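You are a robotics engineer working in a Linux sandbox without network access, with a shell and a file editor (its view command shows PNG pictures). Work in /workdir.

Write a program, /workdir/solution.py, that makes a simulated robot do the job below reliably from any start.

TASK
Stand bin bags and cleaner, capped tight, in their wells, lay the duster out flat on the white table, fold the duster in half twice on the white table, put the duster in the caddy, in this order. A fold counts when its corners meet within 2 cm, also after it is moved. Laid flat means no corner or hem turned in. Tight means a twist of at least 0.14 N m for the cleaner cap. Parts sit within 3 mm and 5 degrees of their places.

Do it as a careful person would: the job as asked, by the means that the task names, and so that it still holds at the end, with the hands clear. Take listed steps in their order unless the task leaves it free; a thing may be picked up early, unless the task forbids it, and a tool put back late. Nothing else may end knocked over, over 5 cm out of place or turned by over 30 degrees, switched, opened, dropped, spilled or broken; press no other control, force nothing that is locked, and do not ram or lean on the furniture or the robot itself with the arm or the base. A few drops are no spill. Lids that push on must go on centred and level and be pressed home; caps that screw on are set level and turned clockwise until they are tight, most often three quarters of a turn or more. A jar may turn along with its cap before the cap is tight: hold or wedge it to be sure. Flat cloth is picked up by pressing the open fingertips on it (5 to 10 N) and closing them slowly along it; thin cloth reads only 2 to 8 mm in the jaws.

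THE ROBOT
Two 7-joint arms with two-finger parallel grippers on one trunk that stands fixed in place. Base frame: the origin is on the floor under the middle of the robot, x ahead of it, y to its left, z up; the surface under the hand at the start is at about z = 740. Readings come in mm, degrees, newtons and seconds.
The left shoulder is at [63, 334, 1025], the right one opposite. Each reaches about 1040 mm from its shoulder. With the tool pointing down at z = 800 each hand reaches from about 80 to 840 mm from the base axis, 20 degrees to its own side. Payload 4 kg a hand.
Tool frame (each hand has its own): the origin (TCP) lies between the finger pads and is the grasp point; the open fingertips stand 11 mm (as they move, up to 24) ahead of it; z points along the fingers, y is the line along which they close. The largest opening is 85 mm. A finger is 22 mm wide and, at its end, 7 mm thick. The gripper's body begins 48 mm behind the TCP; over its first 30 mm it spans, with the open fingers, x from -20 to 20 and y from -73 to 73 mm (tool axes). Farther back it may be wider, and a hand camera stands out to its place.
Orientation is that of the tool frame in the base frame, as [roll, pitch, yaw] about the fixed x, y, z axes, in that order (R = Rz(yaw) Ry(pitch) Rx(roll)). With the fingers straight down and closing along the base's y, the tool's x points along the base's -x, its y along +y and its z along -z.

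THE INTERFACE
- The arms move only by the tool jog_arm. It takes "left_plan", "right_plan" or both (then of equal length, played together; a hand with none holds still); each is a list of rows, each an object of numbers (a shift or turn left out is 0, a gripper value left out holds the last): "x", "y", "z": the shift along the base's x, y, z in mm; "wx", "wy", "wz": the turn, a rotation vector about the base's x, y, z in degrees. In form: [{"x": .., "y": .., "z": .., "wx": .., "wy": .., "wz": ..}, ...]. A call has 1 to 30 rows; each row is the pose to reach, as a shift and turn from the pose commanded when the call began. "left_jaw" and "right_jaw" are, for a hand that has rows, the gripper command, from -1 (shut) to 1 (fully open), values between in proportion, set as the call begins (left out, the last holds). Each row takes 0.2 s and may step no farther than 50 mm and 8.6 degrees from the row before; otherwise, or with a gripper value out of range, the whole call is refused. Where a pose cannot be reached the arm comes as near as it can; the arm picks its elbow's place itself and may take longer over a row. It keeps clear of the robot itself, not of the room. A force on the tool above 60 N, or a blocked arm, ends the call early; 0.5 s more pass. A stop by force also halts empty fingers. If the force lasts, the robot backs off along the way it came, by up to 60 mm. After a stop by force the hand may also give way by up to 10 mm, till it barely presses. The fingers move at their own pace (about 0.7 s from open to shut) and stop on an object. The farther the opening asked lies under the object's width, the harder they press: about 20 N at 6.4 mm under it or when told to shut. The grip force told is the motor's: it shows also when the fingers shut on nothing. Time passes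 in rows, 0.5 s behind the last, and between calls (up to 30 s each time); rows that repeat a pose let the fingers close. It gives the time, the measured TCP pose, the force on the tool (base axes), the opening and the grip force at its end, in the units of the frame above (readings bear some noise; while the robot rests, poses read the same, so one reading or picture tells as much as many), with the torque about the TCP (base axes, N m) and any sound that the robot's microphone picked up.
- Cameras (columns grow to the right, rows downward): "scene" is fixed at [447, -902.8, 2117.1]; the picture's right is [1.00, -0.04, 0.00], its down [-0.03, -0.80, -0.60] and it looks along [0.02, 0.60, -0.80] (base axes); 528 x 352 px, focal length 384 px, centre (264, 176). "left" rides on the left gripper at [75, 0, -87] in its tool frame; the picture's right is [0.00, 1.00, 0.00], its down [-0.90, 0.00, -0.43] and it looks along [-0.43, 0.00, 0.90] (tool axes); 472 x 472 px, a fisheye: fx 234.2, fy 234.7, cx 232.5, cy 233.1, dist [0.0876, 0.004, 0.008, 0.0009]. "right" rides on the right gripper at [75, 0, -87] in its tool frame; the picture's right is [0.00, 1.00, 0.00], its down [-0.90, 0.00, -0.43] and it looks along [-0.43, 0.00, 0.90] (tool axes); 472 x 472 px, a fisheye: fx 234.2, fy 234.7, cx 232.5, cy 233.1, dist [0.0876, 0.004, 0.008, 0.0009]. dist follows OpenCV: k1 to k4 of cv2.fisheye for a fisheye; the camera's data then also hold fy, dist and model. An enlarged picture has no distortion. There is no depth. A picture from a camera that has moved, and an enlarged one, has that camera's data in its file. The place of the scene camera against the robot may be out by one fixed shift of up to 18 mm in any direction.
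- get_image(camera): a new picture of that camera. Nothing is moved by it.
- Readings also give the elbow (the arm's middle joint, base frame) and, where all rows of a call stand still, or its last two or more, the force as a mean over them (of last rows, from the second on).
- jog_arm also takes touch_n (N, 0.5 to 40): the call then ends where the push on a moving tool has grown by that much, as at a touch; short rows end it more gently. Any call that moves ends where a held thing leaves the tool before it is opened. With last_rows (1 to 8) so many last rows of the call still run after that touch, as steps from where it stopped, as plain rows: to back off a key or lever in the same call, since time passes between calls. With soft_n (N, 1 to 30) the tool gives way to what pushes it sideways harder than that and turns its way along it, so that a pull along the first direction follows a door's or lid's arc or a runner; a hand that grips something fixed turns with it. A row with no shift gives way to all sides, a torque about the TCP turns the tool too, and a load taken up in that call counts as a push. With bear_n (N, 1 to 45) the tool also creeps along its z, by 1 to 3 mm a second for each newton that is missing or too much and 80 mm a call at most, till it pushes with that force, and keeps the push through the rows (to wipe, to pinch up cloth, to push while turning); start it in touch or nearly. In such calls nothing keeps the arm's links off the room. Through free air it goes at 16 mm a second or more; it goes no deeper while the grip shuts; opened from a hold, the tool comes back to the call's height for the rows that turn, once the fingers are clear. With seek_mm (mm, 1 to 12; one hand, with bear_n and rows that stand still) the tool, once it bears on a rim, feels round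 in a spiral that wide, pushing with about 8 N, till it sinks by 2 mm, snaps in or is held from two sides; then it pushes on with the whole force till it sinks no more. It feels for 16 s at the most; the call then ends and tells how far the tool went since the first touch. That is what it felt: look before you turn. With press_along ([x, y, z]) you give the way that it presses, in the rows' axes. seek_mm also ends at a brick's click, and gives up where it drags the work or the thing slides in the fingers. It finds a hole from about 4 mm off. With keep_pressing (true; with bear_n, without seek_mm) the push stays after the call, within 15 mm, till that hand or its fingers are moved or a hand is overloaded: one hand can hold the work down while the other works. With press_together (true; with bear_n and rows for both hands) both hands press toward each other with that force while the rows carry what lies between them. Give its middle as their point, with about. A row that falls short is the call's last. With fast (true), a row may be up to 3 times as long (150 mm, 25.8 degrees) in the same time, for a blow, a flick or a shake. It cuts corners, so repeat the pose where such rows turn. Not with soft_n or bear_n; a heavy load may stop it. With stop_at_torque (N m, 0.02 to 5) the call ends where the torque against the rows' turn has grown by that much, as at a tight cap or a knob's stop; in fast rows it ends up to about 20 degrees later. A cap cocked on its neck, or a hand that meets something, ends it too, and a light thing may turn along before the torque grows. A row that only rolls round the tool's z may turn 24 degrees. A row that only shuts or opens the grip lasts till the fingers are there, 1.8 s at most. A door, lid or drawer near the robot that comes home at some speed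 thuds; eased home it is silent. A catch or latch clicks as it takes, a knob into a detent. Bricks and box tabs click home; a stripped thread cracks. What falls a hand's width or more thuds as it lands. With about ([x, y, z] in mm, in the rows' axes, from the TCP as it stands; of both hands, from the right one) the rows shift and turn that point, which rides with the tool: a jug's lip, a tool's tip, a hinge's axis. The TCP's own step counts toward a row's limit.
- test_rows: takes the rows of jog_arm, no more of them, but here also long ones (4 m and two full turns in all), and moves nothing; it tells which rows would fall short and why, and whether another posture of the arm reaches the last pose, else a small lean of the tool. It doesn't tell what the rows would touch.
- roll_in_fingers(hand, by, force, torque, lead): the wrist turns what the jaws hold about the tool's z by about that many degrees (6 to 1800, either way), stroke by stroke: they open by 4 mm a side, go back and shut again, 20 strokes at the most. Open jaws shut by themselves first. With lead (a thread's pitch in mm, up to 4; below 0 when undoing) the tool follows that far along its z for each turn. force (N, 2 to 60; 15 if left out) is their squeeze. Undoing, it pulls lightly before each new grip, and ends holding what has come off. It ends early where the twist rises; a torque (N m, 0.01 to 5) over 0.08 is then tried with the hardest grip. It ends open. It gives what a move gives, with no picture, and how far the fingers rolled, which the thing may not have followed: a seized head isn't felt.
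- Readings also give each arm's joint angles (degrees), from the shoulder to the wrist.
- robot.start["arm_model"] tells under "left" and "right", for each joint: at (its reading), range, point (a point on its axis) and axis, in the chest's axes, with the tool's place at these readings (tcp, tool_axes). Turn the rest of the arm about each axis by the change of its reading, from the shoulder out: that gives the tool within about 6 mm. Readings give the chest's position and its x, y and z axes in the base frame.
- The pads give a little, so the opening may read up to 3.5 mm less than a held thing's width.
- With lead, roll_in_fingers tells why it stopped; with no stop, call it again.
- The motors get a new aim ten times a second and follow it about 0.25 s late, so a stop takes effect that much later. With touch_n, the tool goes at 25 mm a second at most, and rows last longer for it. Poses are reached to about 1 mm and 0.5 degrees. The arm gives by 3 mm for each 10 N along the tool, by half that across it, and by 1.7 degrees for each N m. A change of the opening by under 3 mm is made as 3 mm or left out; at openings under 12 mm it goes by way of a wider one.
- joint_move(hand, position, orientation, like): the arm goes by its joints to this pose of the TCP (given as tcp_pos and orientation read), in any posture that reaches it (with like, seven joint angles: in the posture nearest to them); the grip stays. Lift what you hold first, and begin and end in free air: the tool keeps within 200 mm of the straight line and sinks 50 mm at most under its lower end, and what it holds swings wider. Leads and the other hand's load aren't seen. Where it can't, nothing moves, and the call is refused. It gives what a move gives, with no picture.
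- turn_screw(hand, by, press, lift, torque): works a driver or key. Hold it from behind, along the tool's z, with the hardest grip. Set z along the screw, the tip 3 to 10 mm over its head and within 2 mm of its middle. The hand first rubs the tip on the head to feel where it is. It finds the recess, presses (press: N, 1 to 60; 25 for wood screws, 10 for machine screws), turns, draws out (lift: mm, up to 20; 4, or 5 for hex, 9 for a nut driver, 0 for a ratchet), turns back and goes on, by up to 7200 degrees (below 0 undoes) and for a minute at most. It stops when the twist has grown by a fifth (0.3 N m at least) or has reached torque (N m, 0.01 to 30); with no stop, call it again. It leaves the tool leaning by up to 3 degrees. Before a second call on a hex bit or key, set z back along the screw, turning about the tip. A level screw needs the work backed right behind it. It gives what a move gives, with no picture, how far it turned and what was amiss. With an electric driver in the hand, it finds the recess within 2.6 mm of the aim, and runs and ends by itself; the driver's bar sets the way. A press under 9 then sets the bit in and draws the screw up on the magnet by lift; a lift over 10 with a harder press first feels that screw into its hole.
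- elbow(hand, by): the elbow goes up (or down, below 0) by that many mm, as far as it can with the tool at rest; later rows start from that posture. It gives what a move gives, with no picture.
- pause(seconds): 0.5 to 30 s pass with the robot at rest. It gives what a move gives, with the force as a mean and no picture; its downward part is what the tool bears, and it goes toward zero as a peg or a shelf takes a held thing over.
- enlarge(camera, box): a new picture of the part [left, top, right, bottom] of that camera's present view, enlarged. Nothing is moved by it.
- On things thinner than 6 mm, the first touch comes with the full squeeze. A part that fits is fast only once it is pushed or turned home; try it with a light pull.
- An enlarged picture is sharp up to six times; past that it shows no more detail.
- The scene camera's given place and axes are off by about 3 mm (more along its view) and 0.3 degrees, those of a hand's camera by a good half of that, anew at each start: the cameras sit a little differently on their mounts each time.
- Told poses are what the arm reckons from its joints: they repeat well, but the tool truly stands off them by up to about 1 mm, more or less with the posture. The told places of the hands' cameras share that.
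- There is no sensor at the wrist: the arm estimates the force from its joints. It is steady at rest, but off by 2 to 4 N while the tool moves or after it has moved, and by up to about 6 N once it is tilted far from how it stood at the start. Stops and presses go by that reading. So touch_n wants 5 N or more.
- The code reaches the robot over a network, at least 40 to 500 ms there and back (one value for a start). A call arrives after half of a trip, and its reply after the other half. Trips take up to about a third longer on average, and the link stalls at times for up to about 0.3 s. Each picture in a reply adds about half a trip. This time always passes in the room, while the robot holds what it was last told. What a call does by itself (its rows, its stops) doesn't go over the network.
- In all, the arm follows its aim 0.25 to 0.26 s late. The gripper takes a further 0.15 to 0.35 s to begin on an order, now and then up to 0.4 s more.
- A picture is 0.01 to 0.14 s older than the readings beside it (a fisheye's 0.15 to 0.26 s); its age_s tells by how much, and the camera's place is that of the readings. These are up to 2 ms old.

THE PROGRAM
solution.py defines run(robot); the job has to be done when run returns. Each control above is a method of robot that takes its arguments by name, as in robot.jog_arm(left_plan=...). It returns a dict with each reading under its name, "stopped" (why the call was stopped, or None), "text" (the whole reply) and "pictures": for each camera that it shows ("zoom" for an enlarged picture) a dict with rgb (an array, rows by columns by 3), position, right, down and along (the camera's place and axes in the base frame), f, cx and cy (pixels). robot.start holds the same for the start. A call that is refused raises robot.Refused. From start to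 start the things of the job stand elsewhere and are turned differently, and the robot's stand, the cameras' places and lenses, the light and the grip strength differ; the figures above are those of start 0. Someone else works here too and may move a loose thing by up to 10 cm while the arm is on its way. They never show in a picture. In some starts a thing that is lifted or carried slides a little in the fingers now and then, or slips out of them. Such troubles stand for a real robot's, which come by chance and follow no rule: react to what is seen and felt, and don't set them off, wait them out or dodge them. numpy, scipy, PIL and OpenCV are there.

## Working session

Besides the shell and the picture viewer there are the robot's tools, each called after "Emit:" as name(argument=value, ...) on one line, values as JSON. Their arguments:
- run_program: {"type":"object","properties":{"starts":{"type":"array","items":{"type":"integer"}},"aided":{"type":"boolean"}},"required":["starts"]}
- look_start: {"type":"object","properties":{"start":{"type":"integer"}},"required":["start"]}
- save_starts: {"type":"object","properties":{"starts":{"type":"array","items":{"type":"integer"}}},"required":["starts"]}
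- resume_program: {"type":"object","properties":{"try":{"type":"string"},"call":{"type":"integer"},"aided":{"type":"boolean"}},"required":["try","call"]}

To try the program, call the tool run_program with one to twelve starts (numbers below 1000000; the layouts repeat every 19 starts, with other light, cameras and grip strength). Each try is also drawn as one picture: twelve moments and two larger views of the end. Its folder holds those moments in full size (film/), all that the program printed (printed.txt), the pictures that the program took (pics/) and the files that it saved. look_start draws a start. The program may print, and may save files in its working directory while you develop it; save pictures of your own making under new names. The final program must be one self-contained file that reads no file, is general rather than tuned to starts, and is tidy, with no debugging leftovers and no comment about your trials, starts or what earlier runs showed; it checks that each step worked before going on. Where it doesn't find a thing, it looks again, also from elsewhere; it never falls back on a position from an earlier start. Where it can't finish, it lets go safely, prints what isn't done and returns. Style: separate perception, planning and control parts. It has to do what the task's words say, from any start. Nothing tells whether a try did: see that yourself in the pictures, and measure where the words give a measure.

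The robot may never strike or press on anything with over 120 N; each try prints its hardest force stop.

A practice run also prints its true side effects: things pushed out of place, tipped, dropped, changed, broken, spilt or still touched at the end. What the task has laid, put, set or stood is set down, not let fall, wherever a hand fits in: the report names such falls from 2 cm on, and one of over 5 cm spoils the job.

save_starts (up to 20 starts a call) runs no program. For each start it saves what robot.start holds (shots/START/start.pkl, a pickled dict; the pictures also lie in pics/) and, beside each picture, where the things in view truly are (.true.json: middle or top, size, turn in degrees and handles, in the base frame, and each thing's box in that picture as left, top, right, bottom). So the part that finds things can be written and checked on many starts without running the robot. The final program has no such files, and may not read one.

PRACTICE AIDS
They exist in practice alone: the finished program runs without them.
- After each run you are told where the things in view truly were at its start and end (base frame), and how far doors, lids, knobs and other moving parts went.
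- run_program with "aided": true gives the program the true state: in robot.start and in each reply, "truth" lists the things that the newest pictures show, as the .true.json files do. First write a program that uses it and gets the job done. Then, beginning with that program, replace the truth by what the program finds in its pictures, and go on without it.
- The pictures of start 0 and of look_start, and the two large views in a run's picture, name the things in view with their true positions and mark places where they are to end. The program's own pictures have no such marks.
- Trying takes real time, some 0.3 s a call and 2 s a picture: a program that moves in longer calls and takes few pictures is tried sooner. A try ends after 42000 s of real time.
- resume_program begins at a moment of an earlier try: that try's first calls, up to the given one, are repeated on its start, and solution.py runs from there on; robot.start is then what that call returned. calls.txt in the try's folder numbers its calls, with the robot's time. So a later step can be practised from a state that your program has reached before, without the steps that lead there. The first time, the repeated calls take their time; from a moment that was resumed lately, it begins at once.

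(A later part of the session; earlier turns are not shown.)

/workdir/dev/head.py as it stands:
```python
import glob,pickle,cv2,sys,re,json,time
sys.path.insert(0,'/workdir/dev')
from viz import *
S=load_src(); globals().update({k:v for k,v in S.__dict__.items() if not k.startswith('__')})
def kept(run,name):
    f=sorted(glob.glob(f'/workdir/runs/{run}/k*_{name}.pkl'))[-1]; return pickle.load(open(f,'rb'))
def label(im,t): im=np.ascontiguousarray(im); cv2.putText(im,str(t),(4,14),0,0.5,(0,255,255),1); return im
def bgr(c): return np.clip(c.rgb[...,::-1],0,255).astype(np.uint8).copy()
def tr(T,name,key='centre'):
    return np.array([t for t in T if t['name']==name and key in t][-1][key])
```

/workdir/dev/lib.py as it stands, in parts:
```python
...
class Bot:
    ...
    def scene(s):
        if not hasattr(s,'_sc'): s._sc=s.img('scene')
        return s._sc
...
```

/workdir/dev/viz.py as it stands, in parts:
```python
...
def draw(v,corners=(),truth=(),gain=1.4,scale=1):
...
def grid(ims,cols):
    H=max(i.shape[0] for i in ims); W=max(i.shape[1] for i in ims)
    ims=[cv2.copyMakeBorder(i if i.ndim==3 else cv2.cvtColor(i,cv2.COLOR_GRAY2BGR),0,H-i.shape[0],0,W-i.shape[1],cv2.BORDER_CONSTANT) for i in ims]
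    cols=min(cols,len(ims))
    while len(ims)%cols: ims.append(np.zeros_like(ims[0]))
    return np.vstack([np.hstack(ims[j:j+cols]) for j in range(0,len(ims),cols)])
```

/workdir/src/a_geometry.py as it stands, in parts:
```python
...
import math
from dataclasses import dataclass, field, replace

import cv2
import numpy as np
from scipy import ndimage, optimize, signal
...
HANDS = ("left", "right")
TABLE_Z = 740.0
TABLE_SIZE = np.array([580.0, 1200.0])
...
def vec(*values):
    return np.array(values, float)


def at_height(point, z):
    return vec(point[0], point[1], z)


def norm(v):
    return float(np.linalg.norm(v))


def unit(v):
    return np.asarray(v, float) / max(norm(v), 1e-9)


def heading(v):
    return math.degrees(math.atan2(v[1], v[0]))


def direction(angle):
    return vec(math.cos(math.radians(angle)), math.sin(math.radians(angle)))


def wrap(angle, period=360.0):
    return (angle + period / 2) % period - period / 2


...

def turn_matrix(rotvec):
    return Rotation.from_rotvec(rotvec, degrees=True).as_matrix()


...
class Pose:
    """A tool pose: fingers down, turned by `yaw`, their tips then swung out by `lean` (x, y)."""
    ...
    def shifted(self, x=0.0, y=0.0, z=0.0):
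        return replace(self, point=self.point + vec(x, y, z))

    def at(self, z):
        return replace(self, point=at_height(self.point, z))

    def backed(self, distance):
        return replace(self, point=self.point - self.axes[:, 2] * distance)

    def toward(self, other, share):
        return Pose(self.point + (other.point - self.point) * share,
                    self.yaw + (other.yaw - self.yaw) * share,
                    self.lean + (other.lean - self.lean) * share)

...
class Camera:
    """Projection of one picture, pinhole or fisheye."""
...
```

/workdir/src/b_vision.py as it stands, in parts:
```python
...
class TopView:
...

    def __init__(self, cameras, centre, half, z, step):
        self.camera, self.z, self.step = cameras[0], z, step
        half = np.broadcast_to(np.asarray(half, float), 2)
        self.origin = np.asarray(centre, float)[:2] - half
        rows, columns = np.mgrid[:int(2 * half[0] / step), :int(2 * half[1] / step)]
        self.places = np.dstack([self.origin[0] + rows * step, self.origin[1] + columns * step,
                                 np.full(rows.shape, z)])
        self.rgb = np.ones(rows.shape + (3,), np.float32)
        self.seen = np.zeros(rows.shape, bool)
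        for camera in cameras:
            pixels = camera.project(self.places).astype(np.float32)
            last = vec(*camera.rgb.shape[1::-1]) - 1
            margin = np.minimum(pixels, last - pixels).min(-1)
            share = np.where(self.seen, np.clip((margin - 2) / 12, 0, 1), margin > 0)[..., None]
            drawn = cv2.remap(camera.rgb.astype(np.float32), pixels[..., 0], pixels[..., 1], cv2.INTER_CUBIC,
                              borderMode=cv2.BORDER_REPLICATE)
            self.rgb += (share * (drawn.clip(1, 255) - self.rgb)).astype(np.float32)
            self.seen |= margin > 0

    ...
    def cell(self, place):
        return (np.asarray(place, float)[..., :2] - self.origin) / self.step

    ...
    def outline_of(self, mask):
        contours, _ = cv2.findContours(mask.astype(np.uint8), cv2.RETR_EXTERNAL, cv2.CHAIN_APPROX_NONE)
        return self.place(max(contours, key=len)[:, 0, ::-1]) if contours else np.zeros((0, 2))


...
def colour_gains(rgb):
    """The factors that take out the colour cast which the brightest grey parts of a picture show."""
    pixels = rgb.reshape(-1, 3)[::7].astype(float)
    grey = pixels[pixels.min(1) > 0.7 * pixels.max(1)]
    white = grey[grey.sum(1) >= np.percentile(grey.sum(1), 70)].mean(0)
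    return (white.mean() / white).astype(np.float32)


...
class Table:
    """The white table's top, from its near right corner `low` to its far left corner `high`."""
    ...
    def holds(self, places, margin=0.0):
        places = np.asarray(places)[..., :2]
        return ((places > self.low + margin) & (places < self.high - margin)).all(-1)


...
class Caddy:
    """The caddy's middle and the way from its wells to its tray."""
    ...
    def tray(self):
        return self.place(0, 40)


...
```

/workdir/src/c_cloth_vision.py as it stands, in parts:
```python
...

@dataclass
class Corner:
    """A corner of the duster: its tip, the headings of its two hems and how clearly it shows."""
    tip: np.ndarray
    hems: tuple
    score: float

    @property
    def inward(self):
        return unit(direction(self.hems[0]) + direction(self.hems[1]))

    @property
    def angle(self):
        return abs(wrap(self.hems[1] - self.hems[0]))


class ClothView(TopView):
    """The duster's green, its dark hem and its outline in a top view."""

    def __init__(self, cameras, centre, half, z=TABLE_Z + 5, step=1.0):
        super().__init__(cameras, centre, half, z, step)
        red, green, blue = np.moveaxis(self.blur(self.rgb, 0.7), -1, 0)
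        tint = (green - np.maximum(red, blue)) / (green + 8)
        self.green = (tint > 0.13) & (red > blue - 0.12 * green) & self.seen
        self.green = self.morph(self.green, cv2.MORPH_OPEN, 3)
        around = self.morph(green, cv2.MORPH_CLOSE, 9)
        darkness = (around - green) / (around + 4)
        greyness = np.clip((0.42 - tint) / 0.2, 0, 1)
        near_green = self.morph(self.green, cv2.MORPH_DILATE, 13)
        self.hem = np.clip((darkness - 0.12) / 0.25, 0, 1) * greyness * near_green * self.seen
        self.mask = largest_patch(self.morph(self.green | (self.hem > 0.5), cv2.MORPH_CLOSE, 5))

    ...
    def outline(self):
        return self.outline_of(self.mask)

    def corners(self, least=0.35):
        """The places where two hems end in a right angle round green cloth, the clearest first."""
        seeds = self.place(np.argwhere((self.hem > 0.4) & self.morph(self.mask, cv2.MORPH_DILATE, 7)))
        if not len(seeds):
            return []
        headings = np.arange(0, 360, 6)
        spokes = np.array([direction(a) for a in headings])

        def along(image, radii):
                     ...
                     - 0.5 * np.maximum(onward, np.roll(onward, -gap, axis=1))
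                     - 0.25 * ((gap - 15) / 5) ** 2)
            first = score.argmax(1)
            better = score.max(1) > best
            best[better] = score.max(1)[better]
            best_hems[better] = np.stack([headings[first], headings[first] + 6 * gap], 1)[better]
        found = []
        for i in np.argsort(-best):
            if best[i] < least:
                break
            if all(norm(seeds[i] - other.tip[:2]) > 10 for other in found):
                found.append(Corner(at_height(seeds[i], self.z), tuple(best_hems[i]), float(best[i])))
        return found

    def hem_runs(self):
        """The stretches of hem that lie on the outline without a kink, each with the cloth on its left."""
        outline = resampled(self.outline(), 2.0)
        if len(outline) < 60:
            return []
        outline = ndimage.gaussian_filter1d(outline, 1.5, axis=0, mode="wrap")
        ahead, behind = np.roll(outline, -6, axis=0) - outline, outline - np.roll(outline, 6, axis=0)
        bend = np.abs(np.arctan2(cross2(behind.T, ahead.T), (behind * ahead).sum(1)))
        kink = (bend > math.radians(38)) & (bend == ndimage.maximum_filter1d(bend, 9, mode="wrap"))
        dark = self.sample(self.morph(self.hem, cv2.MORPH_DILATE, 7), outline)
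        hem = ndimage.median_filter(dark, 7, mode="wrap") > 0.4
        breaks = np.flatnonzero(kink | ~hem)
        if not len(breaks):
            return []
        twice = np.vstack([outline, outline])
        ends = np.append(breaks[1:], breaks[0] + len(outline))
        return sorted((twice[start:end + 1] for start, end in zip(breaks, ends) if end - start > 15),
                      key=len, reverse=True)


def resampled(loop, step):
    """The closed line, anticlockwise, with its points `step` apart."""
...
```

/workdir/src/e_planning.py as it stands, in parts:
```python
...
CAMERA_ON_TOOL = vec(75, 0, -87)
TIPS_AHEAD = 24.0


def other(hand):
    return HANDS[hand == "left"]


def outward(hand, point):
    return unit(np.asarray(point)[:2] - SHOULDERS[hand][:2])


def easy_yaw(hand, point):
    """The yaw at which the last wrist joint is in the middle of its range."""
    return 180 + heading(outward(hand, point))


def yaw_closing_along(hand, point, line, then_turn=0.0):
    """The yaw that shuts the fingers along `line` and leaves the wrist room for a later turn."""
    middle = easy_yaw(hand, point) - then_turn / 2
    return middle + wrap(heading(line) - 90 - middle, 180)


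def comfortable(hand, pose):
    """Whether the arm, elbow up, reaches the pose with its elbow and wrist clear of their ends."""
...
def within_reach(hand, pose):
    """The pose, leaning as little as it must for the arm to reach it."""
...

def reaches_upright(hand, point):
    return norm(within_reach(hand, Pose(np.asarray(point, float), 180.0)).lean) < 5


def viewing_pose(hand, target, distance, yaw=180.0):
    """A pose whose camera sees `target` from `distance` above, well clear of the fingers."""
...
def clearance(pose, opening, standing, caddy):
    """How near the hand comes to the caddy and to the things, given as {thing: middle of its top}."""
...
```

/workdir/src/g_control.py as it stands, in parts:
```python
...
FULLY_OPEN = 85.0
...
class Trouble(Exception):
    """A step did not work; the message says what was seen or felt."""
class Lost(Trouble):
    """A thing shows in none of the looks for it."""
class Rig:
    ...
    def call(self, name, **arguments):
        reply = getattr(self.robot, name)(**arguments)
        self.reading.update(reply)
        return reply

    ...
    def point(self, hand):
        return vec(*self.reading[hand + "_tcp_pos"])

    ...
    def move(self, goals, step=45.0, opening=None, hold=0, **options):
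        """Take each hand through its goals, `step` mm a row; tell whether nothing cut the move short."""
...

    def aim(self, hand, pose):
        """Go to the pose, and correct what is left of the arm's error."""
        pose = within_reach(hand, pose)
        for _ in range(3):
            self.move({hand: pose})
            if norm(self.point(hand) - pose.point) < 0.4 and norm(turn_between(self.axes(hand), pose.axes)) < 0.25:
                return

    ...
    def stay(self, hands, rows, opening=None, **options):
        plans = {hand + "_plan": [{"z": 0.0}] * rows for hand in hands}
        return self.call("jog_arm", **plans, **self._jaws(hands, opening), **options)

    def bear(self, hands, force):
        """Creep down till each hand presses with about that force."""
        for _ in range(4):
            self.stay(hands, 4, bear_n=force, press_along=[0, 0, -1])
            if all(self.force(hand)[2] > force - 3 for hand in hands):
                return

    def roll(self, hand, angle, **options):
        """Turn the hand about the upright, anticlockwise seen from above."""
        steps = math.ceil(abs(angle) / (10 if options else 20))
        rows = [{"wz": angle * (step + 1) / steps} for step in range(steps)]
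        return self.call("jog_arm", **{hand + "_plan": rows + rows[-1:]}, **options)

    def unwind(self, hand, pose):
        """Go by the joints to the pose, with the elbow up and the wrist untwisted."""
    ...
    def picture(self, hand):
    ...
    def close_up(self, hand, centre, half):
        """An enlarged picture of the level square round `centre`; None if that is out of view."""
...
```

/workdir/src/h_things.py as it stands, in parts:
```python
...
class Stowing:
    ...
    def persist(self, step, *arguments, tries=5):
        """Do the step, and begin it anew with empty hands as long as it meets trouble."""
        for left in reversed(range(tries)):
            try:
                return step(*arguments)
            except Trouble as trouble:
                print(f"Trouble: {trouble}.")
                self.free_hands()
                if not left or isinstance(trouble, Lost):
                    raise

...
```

```bash
cd /workdir; python3 - <<'E'
p='src/c_cloth_vision.py'; s=open(p).read()
s=s.replace('''@dataclass
class Corner:''','''DUSTER_SIDE = 292.0
RUN_STEP = 2.0


@dataclass
class Corner:''')
s=s.replace('''    @property
    def angle(self):
        return abs(wrap(self.hems[1] - self.hems[0]))

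''','')
s=s.replace("z=TABLE_Z + 5, step=1.0):\n        super","z, step):\n        super")
s=s.replace("outline = resampled(self.outline(), 2.0)","outline = self.outline()")
s=s.replace("        return self.outline_of(self.mask)","        return resampled(self.outline_of(self.mask), RUN_STEP)")
s=s.replace('''    def hem_runs(self):''','''    def corners_near(self, place, inward, reach):
        """The tips of the clear corners within `reach` of the place that open toward `inward`."""
        return [corner.tip[:2] for corner in self.corners
                if norm(corner.tip[:2] - place[:2]) < reach and corner.inward @ unit(inward) > 0.8]

    def flat_corners(self):
        """The four corners, anticlockwise from the near right one, if the duster lies flat; else None."""
        outline = self.outline()
        if self.area < 0.96 * DUSTER_SIDE ** 2 or sum(map(len, self.hem_runs())) < 0.94 * len(outline):
            return None
        turn = wrap(cv2.minAreaRect(outline.astype(np.float32))[2], 90)
        corners = []
        for inward in (direction(turn + angle) for angle in (45, 135, -135, -45)):
            corners += self.corners_near(outline[np.argmin(outline @ inward)], inward, 10)[:1]
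        sides = np.linalg.norm(np.roll(corners, 1, axis=0) - corners, axis=-1)
        return np.array(corners) if len(corners) == 4 and np.abs(sides - DUSTER_SIDE).max() < 14 else None

    def hem_runs(self):''')
s=s.replace('''    def corners(self, least=0.35):''','''    @cached_property
    def corners(self):''')
s=s.replace("if best[i] < least:","if best[i] < 0.5:")
s=s.replace("> 10 for other in found)","> 6 for other in found)")
open(p,'w').write(s)
p='src/a_geometry.py'; s=open(p).read()
s=s.replace("from dataclasses import dataclass, field, replace\n","from dataclasses import dataclass, field, replace\nfrom functools import cached_property\nfrom itertools import product\n")
s=s.replace('''def turn_matrix(''','''def left_of(v):
    return vec(-v[1], v[0])


def turn_matrix(''')
open(p,'w').write(s)
p='src/e_planning.py'; s=open(p).read()
s=s.replace("TIPS_AHEAD = 24.0\n","")
s=s.replace('''def reaches_upright(hand, point):
    return norm(within_reach(hand, Pose(np.asarray(point, float), 180.0)).lean) < 5
''','''def strain(hand, pose):
    """How much more than the pose asks the hand has to lean to get there."""
    reached = within_reach(hand, pose)
    return norm(reached.lean - pose.lean) if comfortable(hand, reached) else 90.0


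def tips_ahead(opening):
    return float(np.interp(opening, (20, 32, 45, 60, 70, 85), (24, 23.3, 22, 19, 16.5, 11)))


def tips_pose(hand, tips, yaw, lean=(0, 0), opening=0.0):
    """The pose that has the middle of the fingertips at `tips`."""
    pose = Pose(tips, yaw, vec(*lean))
    lean = within_reach(hand, pose.backed(tips_ahead(opening))).lean
    return replace(pose, lean=lean).backed(tips_ahead(opening))
''')
open(p,'w').write(s)
E
cat > src/f_cloth_planning.py <<'E'


# ----------------------------------------------------------------------
# Pinches on the duster
# ----------------------------------------------------------------------

@dataclass(frozen=True)
class Stack:
    """How so many layers are pinched.

    The inner finger presses on them `bite` in from their edge.  The outer one, lower by `drop`,
    sweeps the edge in till it stands between the pads as a ridge about `ridge` wide.
    """
    layers: int
    bite: float
    drop: float
    ridge: float

    @property
    def opening(self):
        return self.bite + 8

    @property
    def top(self):
        return TABLE_Z + 2 + 4 * self.layers


SINGLE, DOUBLE, FOURFOLD = Stack(1, 44, 0, 6), Stack(2, 54, 4, 10), Stack(4, 50, 12, 16)
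CORNER_INSET = 22.0


@dataclass(frozen=True)
class Pinch:
    """A hand's pinch with its inner finger on `pin`; `inward` points from the outer finger to it."""
    hand: str
    pin: np.ndarray
    inward: np.ndarray
    yaw: float
    stack: Stack = SINGLE

    @staticmethod
    def on_edge(hand, edge, inward, yaw=None, stack=SINGLE):
        yaw = yaw_closing_along(hand, edge, inward) if yaw is None else yaw
        return Pinch(hand, edge + inward * stack.bite, inward, yaw, stack)

    def pose(self, opening, z):
        """The pose at that opening, with the inner fingertip on the pin at the height z."""
        lean = math.asin(min(self.stack.drop / (opening + 7), 0.38))
        to_middle = np.append(self.inward * math.cos(lean), math.sin(lean)) * -opening / 2
        return Pose(at_height(self.pin, z) + to_middle, self.yaw,
                    self.inward * math.degrees(lean)).backed(tips_ahead(opening))

    @property
    def start(self):
        return self.pose(self.stack.opening, self.stack.top)

    def possible(self, table, caddy, most_strain=6):
        return (table.holds(self.pin - self.inward * self.stack.bite, 6)
                and abs(self.yaw - easy_yaw(self.hand, self.pin)) < 160
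                and clearance(self.start, self.stack.opening, {}, caddy) > 4
                and strain(self.hand, self.start) <= most_strain)


def flat_middle(table, caddy):
    """Where the duster is laid out: beside the caddy and as near as both hands work well."""
    return vec(max(table.low[0] + 20, 310), caddy.middle[1] + CADDY_SIZE[1] / 2 + 50) + DUSTER_SIDE / 2


def hem_point(run, distance):
    """The point so far along a line that has the cloth on its left, and the way into the cloth."""
    index = round(distance / RUN_STEP)
    inward = left_of(unit(run[min(index + 7, len(run) - 1)] - run[max(index - 7, 0)]))
    return run[index] + inward * 2, inward


def run_length(run):
    return (len(run) - 1) * RUN_STEP


@dataclass
class Spread:
    """Two pinches on one hem, `span` apart along it; the cloth is to trail toward `side` * x."""
    pinches: dict
    span: float
    side: int

    @property
    def chord(self):
        return self.pinches["left"].pin - self.pinches["right"].pin

    @property
    def turn(self):
        return wrap(90 - heading(self.chord))

    def end_yaw(self, hand):
        pinch = self.pinches[hand]
        return pinch.yaw + self.turn + wrap(heading(vec(self.side, 0)) - heading(pinch.inward) - self.turn)

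    def spare_room(self, middle):
        """The gap between the hands where they are nearest; none if a wrist would come to its end."""
        room = min(norm(self.chord), self.span)
        for hand, way in zip(HANDS, (1, -1)):
            if abs(self.end_yaw(hand) - easy_yaw(hand, middle + vec(-100, way * 100))) > 160:
                return 0.0
            room -= 55 if direction(self.end_yaw(hand) + 180)[1] * way > 0 else 100
        return room

    def ways(self, middle):
        """Lift the duster till it hangs from the taut hem, then lay it down, drawing it along."""
        bite = SINGLE.bite
        end = middle + vec(self.side * (bite - DUSTER_SIDE / 2), (DUSTER_SIDE - 2 * CORNER_INSET - self.span) / 4)
        start = (self.pinches["left"].pin + self.pinches["right"].pin) / 2
        hung = end + vec(self.side * (DUSTER_SIDE - 6), 0)
        ways = {}
        for hand, way in zip(HANDS, (1, -1)):
            yaw, end_yaw = self.pinches[hand].yaw, self.end_yaw(hand)
            ways[hand] = []
            for share, height in ((0, 70), (0.2, 170), (0.4, 240), (0.6, 290), (0.8, 330), (1, 330)):
                width = norm(self.chord) + (self.span - 3 - norm(self.chord)) * share
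                aside = direction(heading(self.chord) + self.turn * share) * way * width / 2
                tips = at_height(start + (hung - start) * share + aside, TABLE_Z + height)
                ways[hand].append(tips_pose(hand, tips, yaw + (end_yaw - yaw) * share))
            for place, height in ((hung, 255), (end + vec(self.side * 76, 0), 36), (end, 10)):
                ways[hand].append(tips_pose(hand, at_height(place + aside, TABLE_Z + height), end_yaw))
        return ways


def plan_spread(runs, table, caddy, chance):
    """The widest two-handed hold on one of the hems; None if none is wide enough."""
    middle = flat_middle(table, caddy)
    best, best_worth = None, 0.0
    for run in runs:
        luck = chance.uniform(0, 25)
        for insets in product(CORNER_INSET + 2 + vec(0, 25, 50, 80), repeat=2):
            span = run_length(run) - sum(insets)
            if span < 125 or span > DUSTER_SIDE - 30 or span + luck < best_worth:
                continue
            ends = [hem_point(run, insets[0]), hem_point(run, run_length(run) - insets[1])]
            for side, *flips in product((1, -1), (0, 180, -180), (0, 180, -180)):
                spread = Spread({hand: Pinch.on_edge(hand, *end, yaw_closing_along(hand, *end) + flip)
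                                 for hand, end, flip in zip(HANDS, ends[::side], flips)}, span, side)
                room = spread.spare_room(middle)
                worth = span + luck - abs(spread.turn) / 6 - max(60 - room, 0) / 4
                if (worth > best_worth and room > 15 and abs(spread.turn) < 95
                        and all(pinch.possible(table, caddy) for pinch in spread.pinches.values())):
                    best, best_worth = spread, worth
    return best


def plan_trail(view, table, caddy, chance):
    """A left-handed pinch, at a corner if there is one, and the yaw at which the cloth trails from it."""
    options = []
    for run in view.hem_runs():
        length = run_length(run)
        for tip, distance, aslant in ((run[0], CORNER_INSET, 45), (run[-1], length - CORNER_INSET, -45)):
            edge, inward = hem_point(run, distance)
            at_corner = view.corners_near(tip, direction(heading(inward) - aslant), 10)
            options.append((min(length, 120) + 100 * bool(at_corner), edge, inward, aslant, SINGLE))
    outline = view.outline()
    for distance in np.arange(20, run_length(outline) - 20, 40):
        edge, inward = hem_point(outline, distance)
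        options.append((norm(edge - outline.mean(0)) / 4, edge, inward, 0, DOUBLE))
    for _, edge, inward, aslant, stack in sorted(options, key=lambda option: chance.uniform(0, 70) - option[0]):
        turn = wrap(-90 + aslant - heading(inward))
        pinch = Pinch.on_edge("left", edge, inward, yaw_closing_along("left", edge, inward, turn), stack)
        if pinch.possible(table, caddy, most_strain=15):
            return pinch, turn
    return None


def trail_way(pinch, turn, middle):
    """Lift the duster till it hangs free, then lay it down, drawing it away from the caddy."""
    x = middle[0] - 20
    stops = [(x, middle[1] + 60, 330), (x, middle[1] - 110, 420), (x, middle[1] + 140, 90), (x, middle[1] + 230, 10)]
    return ([tips_pose("left", at_height(pinch.pin, TABLE_Z + 110), pinch.yaw)]
            + [tips_pose("left", vec(x, y, TABLE_Z + height), pinch.yaw + turn) for x, y, height in stops])


def fold_way(pinch, goal, shares):
    """Poses at those shares of an arch from the pinch to `goal`, leaning more and more ahead."""
    start = at_height(pinch.pin, pinch.stack.top)
    poses = []
    for share in shares:
        gone = share / 2 + (1 - math.cos(math.pi * share)) / 4
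        tips = start + (goal - start) * gone + vec(0, 0, 85 * math.sin(math.pi * share))
        poses.append(tips_pose(pinch.hand, tips, pinch.yaw, pinch.inward * 10))
    return poses
E
cat > src/i_duster.py <<'E'


# ----------------------------------------------------------------------
# The duster
# ----------------------------------------------------------------------

class ClothHands:
    """Looks at the duster, pinches it and lets it go."""

    def __init__(self, rig, scene):
        self.rig, self.scene = rig, scene
        self.centre = flat_middle(scene.table, scene.caddy) + vec(60, 280)

    def rest(self, *hands):
        for hand in hands:
            pose = self.rig.pose(hand)
            if norm(pose.point - REST[hand].point) > 20:
                self.rig.insist({hand: pose.at(max(pose.point[2], CLEAR_Z))}, opening=FULLY_OPEN)
                self.rig.unwind(hand, REST[hand])

    def look(self, z=TABLE_Z + 4, distance=400):
        """A sharp view of the whole duster from above its middle."""
        rig, table = self.rig, self.scene.table
        spots = [table.low + spot for spot in vec((200, 650), (250, 950), (250, 300), (400, 650))]
        for _ in range(9):
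            hand = "left" if self.centre[1] > table.low[1] + 760 else "right"
            self.rest(other(hand))
            rig.insist({hand: rig.pose(hand).at(max(rig.point(hand)[2], CLEAR_Z))}, opening=FULLY_OPEN)
            rig.unwind(hand, viewing_pose(hand, at_height(self.centre, z), distance))
            rig.stay([hand], 1)
            outline = ClothView([rig.picture(hand)], (table.low + table.high) / 2, TABLE_SIZE / 2 + 30, z, 2).outline()
            if len(outline) < 100:
                if not spots:
                    break
                self.centre = spots.pop(0)
                continue
            low, high = outline.min(0) - 15, outline.max(0) + 15
            seen_from, self.centre = self.centre, (low + high) / 2
            if norm(self.centre - seen_from) < 80:
                counts = np.ceil((high - low) / 200).astype(int)
                half = (high - low) / counts / 2
                tiles = [rig.close_up(hand, at_height(low + half * (2 * vec(*tile) + 1), z), half + 6)
                         for tile in np.ndindex(*counts)]
                return ClothView([tile for tile in tiles if tile], self.centre, (high - low) / 2, z, 0.7)
        raise Lost("the duster was not found on the table")

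    def sight(self, hand, corner, inward, z=TABLE_Z + 4, reach=25):
        """The corner nearest to where one is expected, as the hand's own camera sees it; None if none is."""
        camera = self.rig.close_up(hand, at_height(corner, z), reach + 22)
        tips = ClothView([camera], corner, reach + 22, z, 0.7).corners_near(corner, inward, reach) if camera else []
        return min(tips, key=lambda tip: norm(tip - corner), default=None)

    def hover(self, pinches):
        rig = self.rig
        opening = max(pinch.stack.opening for pinch in pinches.values())
        self.rest(*(hand for hand in HANDS if hand not in pinches))
        ways = {hand: [pinch.start.at(CLEAR_Z), pinch.start.shifted(z=55)] for hand, pinch in pinches.items()}
        if not rig.move(ways, opening=opening, hold=1):
            raise Trouble("the hands did not get over the duster")

    def pinch(self, pinches, force=7):
        """Press the open fingertips on the duster and close them along it, the inner ones staying put."""
        rig = self.rig
        stack = next(iter(pinches.values())).stack
        rig.move({hand: pinch.start for hand, pinch in pinches.items()}, step=20)
        rig.bear(pinches, force)
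        for share in (0.66, 0.33, 0):
            width = stack.ridge + (stack.opening - stack.ridge) * share
            self._slide(pinches, width, width if share else 0, force)
        rig.move({hand: rig.pose(hand).shifted(*pinch.inward * 4, 12) for hand, pinch in pinches.items()}, step=12)
        self.check_hold(pinches)

    def _slide(self, pinches, width, opening, force, shares=(0.15, 0.6, 1)):
        goals = {}
        for hand, pinch in pinches.items():
            now, was = self.rig.pose(hand), self.rig.opening(hand)
            fingertips = now.backed(-tips_ahead(was)).point[2] + was / 2 * math.sin(math.radians(now.lean @ pinch.inward))
            goals[hand] = [now.toward(pinch.pose(width, fingertips), share) for share in shares]
        self.rig.move(goals, opening=opening, bear_n=force, press_along=[0, 0, -1])

    def check_hold(self, hands):
        if min(self.rig.opening(hand) for hand in hands) < 1.8:
            raise Trouble("the duster is not between the fingers")

    def carry(self, ways, step):
        arrived = self.rig.move(ways, step=step, hold=1)
        self.check_hold(ways)
        if not arrived:
            raise Trouble("the duster could not be carried all the way")

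    def release(self, outward, stack, opening, force=5):
        """Pin the duster under one finger of each hand while the other one opens `outward`."""
        rig = self.rig
        rig.bear(outward, force)
        pins = {}
        for hand, way in outward.items():
            pose = rig.pose(hand)
            tips = pose.backed(-tips_ahead(0)).point[:2]
            pins[hand] = Pinch(hand, tips - way * rig.opening(hand) / 2, -way, pose.yaw, stack)
        for width in np.linspace(stack.ridge, opening, 4)[1:]:
            self._slide(pins, width, width, force, shares=(0, 0.5, 1))
        rig.move({hand: rig.pose(hand).shifted(z=15) for hand in outward}, step=8)
        rig.insist({hand: rig.pose(hand).shifted(z=60) for hand in outward}, step=20)

    def let_go(self):
        """Set down whatever the hands still hold of the duster, and take them away."""
        rig = self.rig
        for hand in HANDS:
            pose = rig.pose(hand)
            if 1 < rig.opening(hand) < 25 and pose.point[2] > TABLE_Z + 60:
                over_caddy = self.scene.caddy.gap(pose.point) < 40
                rig.move({hand: pose.at(TABLE_Z + (85 if over_caddy else 50))}, step=25)
        for hand in HANDS:
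            if rig.opening(hand) < 25:
                rig.stay([hand], 2, opening=50)
        self.rest(*HANDS)


class Folding:
    """Lays the duster out flat, folds it twice and puts it in the caddy's tray."""

    SKEW = 9.0

    def __init__(self, rig, scene):
        self.rig, self.scene = rig, scene
        self.hands = ClothHands(rig, scene)
        self.chance = np.random.default_rng(0)

    # Laying out

    def lay_flat(self):
        """Shake the duster out till it lies flat where it can be folded; return its corners."""
        table, caddy = self.scene.table, self.scene.caddy
        middle = flat_middle(table, caddy)
        for _ in range(24):
            view = self.hands.look()
            corners = view.flat_corners()
            if corners is not None and self._foldable(corners, middle):
                return corners
            try:
                spread = plan_spread(view.hem_runs(), table, caddy, self.chance)
                if spread:
                    self._spread(spread, middle)
                else:
                    self._trail(plan_trail(view, table, caddy, self.chance), middle)
            except Trouble as trouble:
                print(f"Trouble: {trouble}.")
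                self.hands.let_go()
        raise Trouble("the duster did not come to lie flat")

    def _foldable(self, corners, middle):
        return (norm(corners.mean(0) - middle) < 40 and abs(heading(corners[1] - corners[0])) < 12
                and self.scene.caddy.gap(corners).min() > 25 and self.scene.table.holds(corners, 4).all())

    def _spread(self, spread, middle):
        hands = self.hands
        hands.hover(spread.pinches)
        hands.pinch(spread.pinches)
        hands.carry(spread.ways(middle), step=[30] + [40] * 5 + [25] * 3)
        hands.centre = middle
        hands.release({hand: vec(-spread.side, 0) for hand in HANDS}, SINGLE, 60)

    def _trail(self, plan, middle):
        if plan is None:
            raise Trouble("no edge of the duster is within reach")
        hands, (pinch, turn) = self.hands, plan
        hands.hover({"left": pinch})
        hands.pinch({"left": pinch})
        hands.carry({"left": trail_way(pinch, turn, middle)}, step=[30, 45, 45, 30, 25])
        hands.centre = middle + vec(-20, 70)
        hands.release({"left": -direction(heading(pinch.inward) + turn)}, SINGLE, 60)

    # Folding

    def fold_first(self, corners):
        """Take the near corners over onto the far ones; return where those lay at the last."""
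        hands = self.hands
        near, far = dict(right=corners[0], left=corners[3]), dict(right=corners[1], left=corners[2])
        left = unit(near["left"] - near["right"])
        ahead = -left_of(left)
        within = {"left": -left, "right": left}

        def pinches():
            return {hand: Pinch.on_edge(hand, near[hand] + within[hand] * CORNER_INSET, ahead,
                                        heading(-within[hand]) % 360 + (180 if hand == "left" else -180))
                    for hand in HANDS}

        def ways(shares):
            return {hand: fold_way(pinch, at_height(far[hand] + within[hand] * CORNER_INSET + left * self.SKEW
                                                    - ahead * SINGLE.bite, TABLE_Z + 13), shares)
                    for hand, pinch in pinches().items()}

        hands.hover(pinches())
        for hand in HANDS:
            seen = hands.sight(hand, near[hand], ahead + within[hand], reach=10)
            if seen is None:
                raise Trouble("the duster no longer lies where it was seen")
            near[hand] = (near[hand] + seen) / 2
        hands.pinch(pinches())
        hands.carry(ways(np.arange(1, 9) / 10), step=40)
        for share in (0.96, 1.0):
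            for hand in HANDS:
                seen = hands.sight(hand, far[hand], within[hand] - ahead)
                far[hand] = far[hand] if seen is None else seen
            hands.carry(ways([share]), step=20)
        hands.centre = corners.mean(0) + ahead * DUSTER_SIDE / 4
        hands.release({hand: ahead for hand in HANDS}, replace(SINGLE, drop=-4), 70)
        return far

    def fold_second(self, far):
        """Take the right end of the strip over onto its left end."""
        hands = self.hands
        left = unit(far["left"] - far["right"])
        nearer = left_of(left)
        edge = far["right"] + nearer * 35
        goal = at_height(far["left"] + nearer * 35 - left * (DOUBLE.bite - 12), TABLE_Z + 24)
        pinch = min((Pinch.on_edge(hand, edge, left, stack=DOUBLE) for hand in HANDS),
                    key=lambda pinch: 2 * strain(pinch.hand, pinch.start)
                    + strain(pinch.hand, Pose(goal + vec(0, 0, 24), pinch.yaw, left * 10)))
        hands.hover({pinch.hand: pinch})
        hands.pinch({pinch.hand: pinch})
        hands.carry({pinch.hand: fold_way(pinch, goal, np.arange(1, 11) / 10)}, step=[40] * 8 + [20] * 2)
        hands.centre = far["left"] + (nearer - left) * DUSTER_SIDE / 4
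        hands.release({pinch.hand: left}, replace(DOUBLE, drop=-6), 80)

    # Into the tray

    def put_in_tray(self, view):
        """Take the folded duster by its fold and draw it over the tray's wall."""
        hands, caddy = self.hands, self.scene.caddy
        outline = view.outline()
        middle = (outline.min(0) + outline.max(0)) / 2
        fold = outline[(np.abs(outline[:, 0] - middle[0]) < 40) & (outline[:, 1] < middle[1])]
        slope, y = np.polyfit(fold[:, 0] - middle[0], fold[:, 1], 1)
        pinch = Pinch.on_edge("right", vec(middle[0], y), unit(vec(-slope, 1)), stack=FOURFOLD)
        yaw = pinch.yaw + wrap(heading(caddy.to_tray) - heading(pinch.inward))
        hands.hover({"right": pinch})
        hands.pinch({"right": pinch}, force=8)
        way = [tips_pose("right", at_height(caddy.tray + caddy.to_tray * along, TABLE_Z + height), yaw,
                         caddy.to_tray * lean)
               for along, height, lean in ((175, 70, 0), (100, 65, -25), (30, 50, -25), (-15, 30, -25), (-30, 24, 15))]
        hands.carry({"right": way}, step=[20, 20, 15, 15, 15])
        hands.centre = caddy.tray
        hands.release({"right": -caddy.to_tray}, replace(FOURFOLD, drop=8), 60, force=7)
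E
python3 - <<'E'
p='/workdir/src/g_control.py'; s=open(p).read()
s=s.replace('''    def aim(self, hand, pose):''','''    def insist(self, goals, **options):
        """Move, and go on if cloth that slides off the fingers has ended the call."""
        return self.move(goals, **options) or self.move(goals, **options)

    def aim(self, hand, pose):''')
open(p,'w').write(s)
E
cat > tmp/t4.py <<'E'
exec(open('/workdir/dev/head.py').read())
LAY={0:(640,90),1:(540,-60),2:(540,40),3:(490,40),4:(690,40),5:(640,-60),6:(690,40),7:(540,-60),8:(490,40),9:(590,-60),10:(490,-60),11:(640,-10),12:(590,90),13:(590,-60),14:(640,-10),15:(690,40),16:(690,-10),17:(540,40),18:(590,40)}
ims=[]
fs=sorted(glob.glob('/workdir/runs/00[45]*/k*look.pkl'))
for f in fs[int(sys.argv[1]):int(sys.argv[2])]:
    k=pickle.load(open(f,'rb')); o=k['obj']; g=colour_gains(o['cams'][0]['rgb']); n=int(f.split('/')[-2][9:]); c=vec(*LAY[n]); T=Table(c-TABLE_SIZE/2,c+TABLE_SIZE/2); C=Caddy(c+vec(-20,-310),vec(0,1))
    v=ClothView([Camera({**c,'rgb':c['rgb']*g}) for c in o['cams']],o['centre'],o['half'],744,0.7); rng=np.random.default_rng(0)
    t=time.time(); sp=plan_spread(v.hem_runs(),T,C,rng); fl=v.flat_corners(); im=draw(v,v.corners); P=[]
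    if sp: P=sp.pinches.values(); w=sp.ways(flat_middle(T,C)); txt=f'span {sp.span:.0f} side {sp.side} turn {sp.turn:.0f} room {sp.spare_room(flat_middle(T,C)):.0f} yaws {[(round(sp.pinches[h].yaw),round(sp.end_yaw(h))) for h in HANDS]} lean {[round(max(norm(p.lean) for p in w[h])) for h in HANDS]}'
    else:
        p,turn=plan_trail(v,T,C,rng); P=[p]; txt=f'trail {p.stack.layers} yaw {p.yaw:.0f} turn {turn:.0f}'
    print(n,txt,'flat' if fl is not None else '',round(time.time()-t,1))
    for p in P: cv2.arrowedLine(im,tuple(v.cell(p.pin-p.inward*p.stack.opening)[::-1].astype(int).tolist()),tuple(v.cell(p.pin)[::-1].astype(int).tolist()),(255,0,0) if p.hand=='left' else (255,0,255),4)
    ims.append(label(cv2.resize(im,None,fx=0.45,fy=0.45,interpolation=cv2.INTER_AREA),n))
cv2.imwrite('tmp/a.png',grid(ims,6))
E
python3 tmp/t4.py 0 18
```

```text
10 trail 1 yaw 180 turn -135  0.5
10 trail 1 yaw 22 turn 113  0.5
10 span 252 side 1 turn -24 room 98 yaws [(279, 270), (145, 90)] lean [2, 0]  0.4
10 trail 1 yaw 221 turn 4  0.9
13 trail 1 yaw 172 turn 53  0.6
13 trail 1 yaw 173 turn 142  0.9
13 span 186 side -1 turn 76 room 31 yaws [(181, 270), (210, 270)] lean [0, 0]  1.2
13 span 250 side -1 turn -2 room 94 yaws [(94, 90), (93, 90)] lean [0, 0] flat 1.5
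15 trail 1 yaw 175 turn 50  0.8
15 trail 1 yaw 161 turn 154  0.8
15 span 248 side 1 turn -33 room 68 yaws [(113, 90), (140, 90)] lean [15, 22]  0.8
15 span 250 side -1 turn 3 room 93 yaws [(89, 90), (87, 90)] lean [0, 0]  1.5
16 trail 1 yaw 163 turn -28  0.7
16 trail 1 yaw 134 turn 1  0.6
16 trail 1 yaw 220 turn 5  0.9
16 trail 1 yaw 219 turn -174  0.7
17 trail 1 yaw 187 turn 38  0.5
17 trail 1 yaw 137 turn 88  0.5
```

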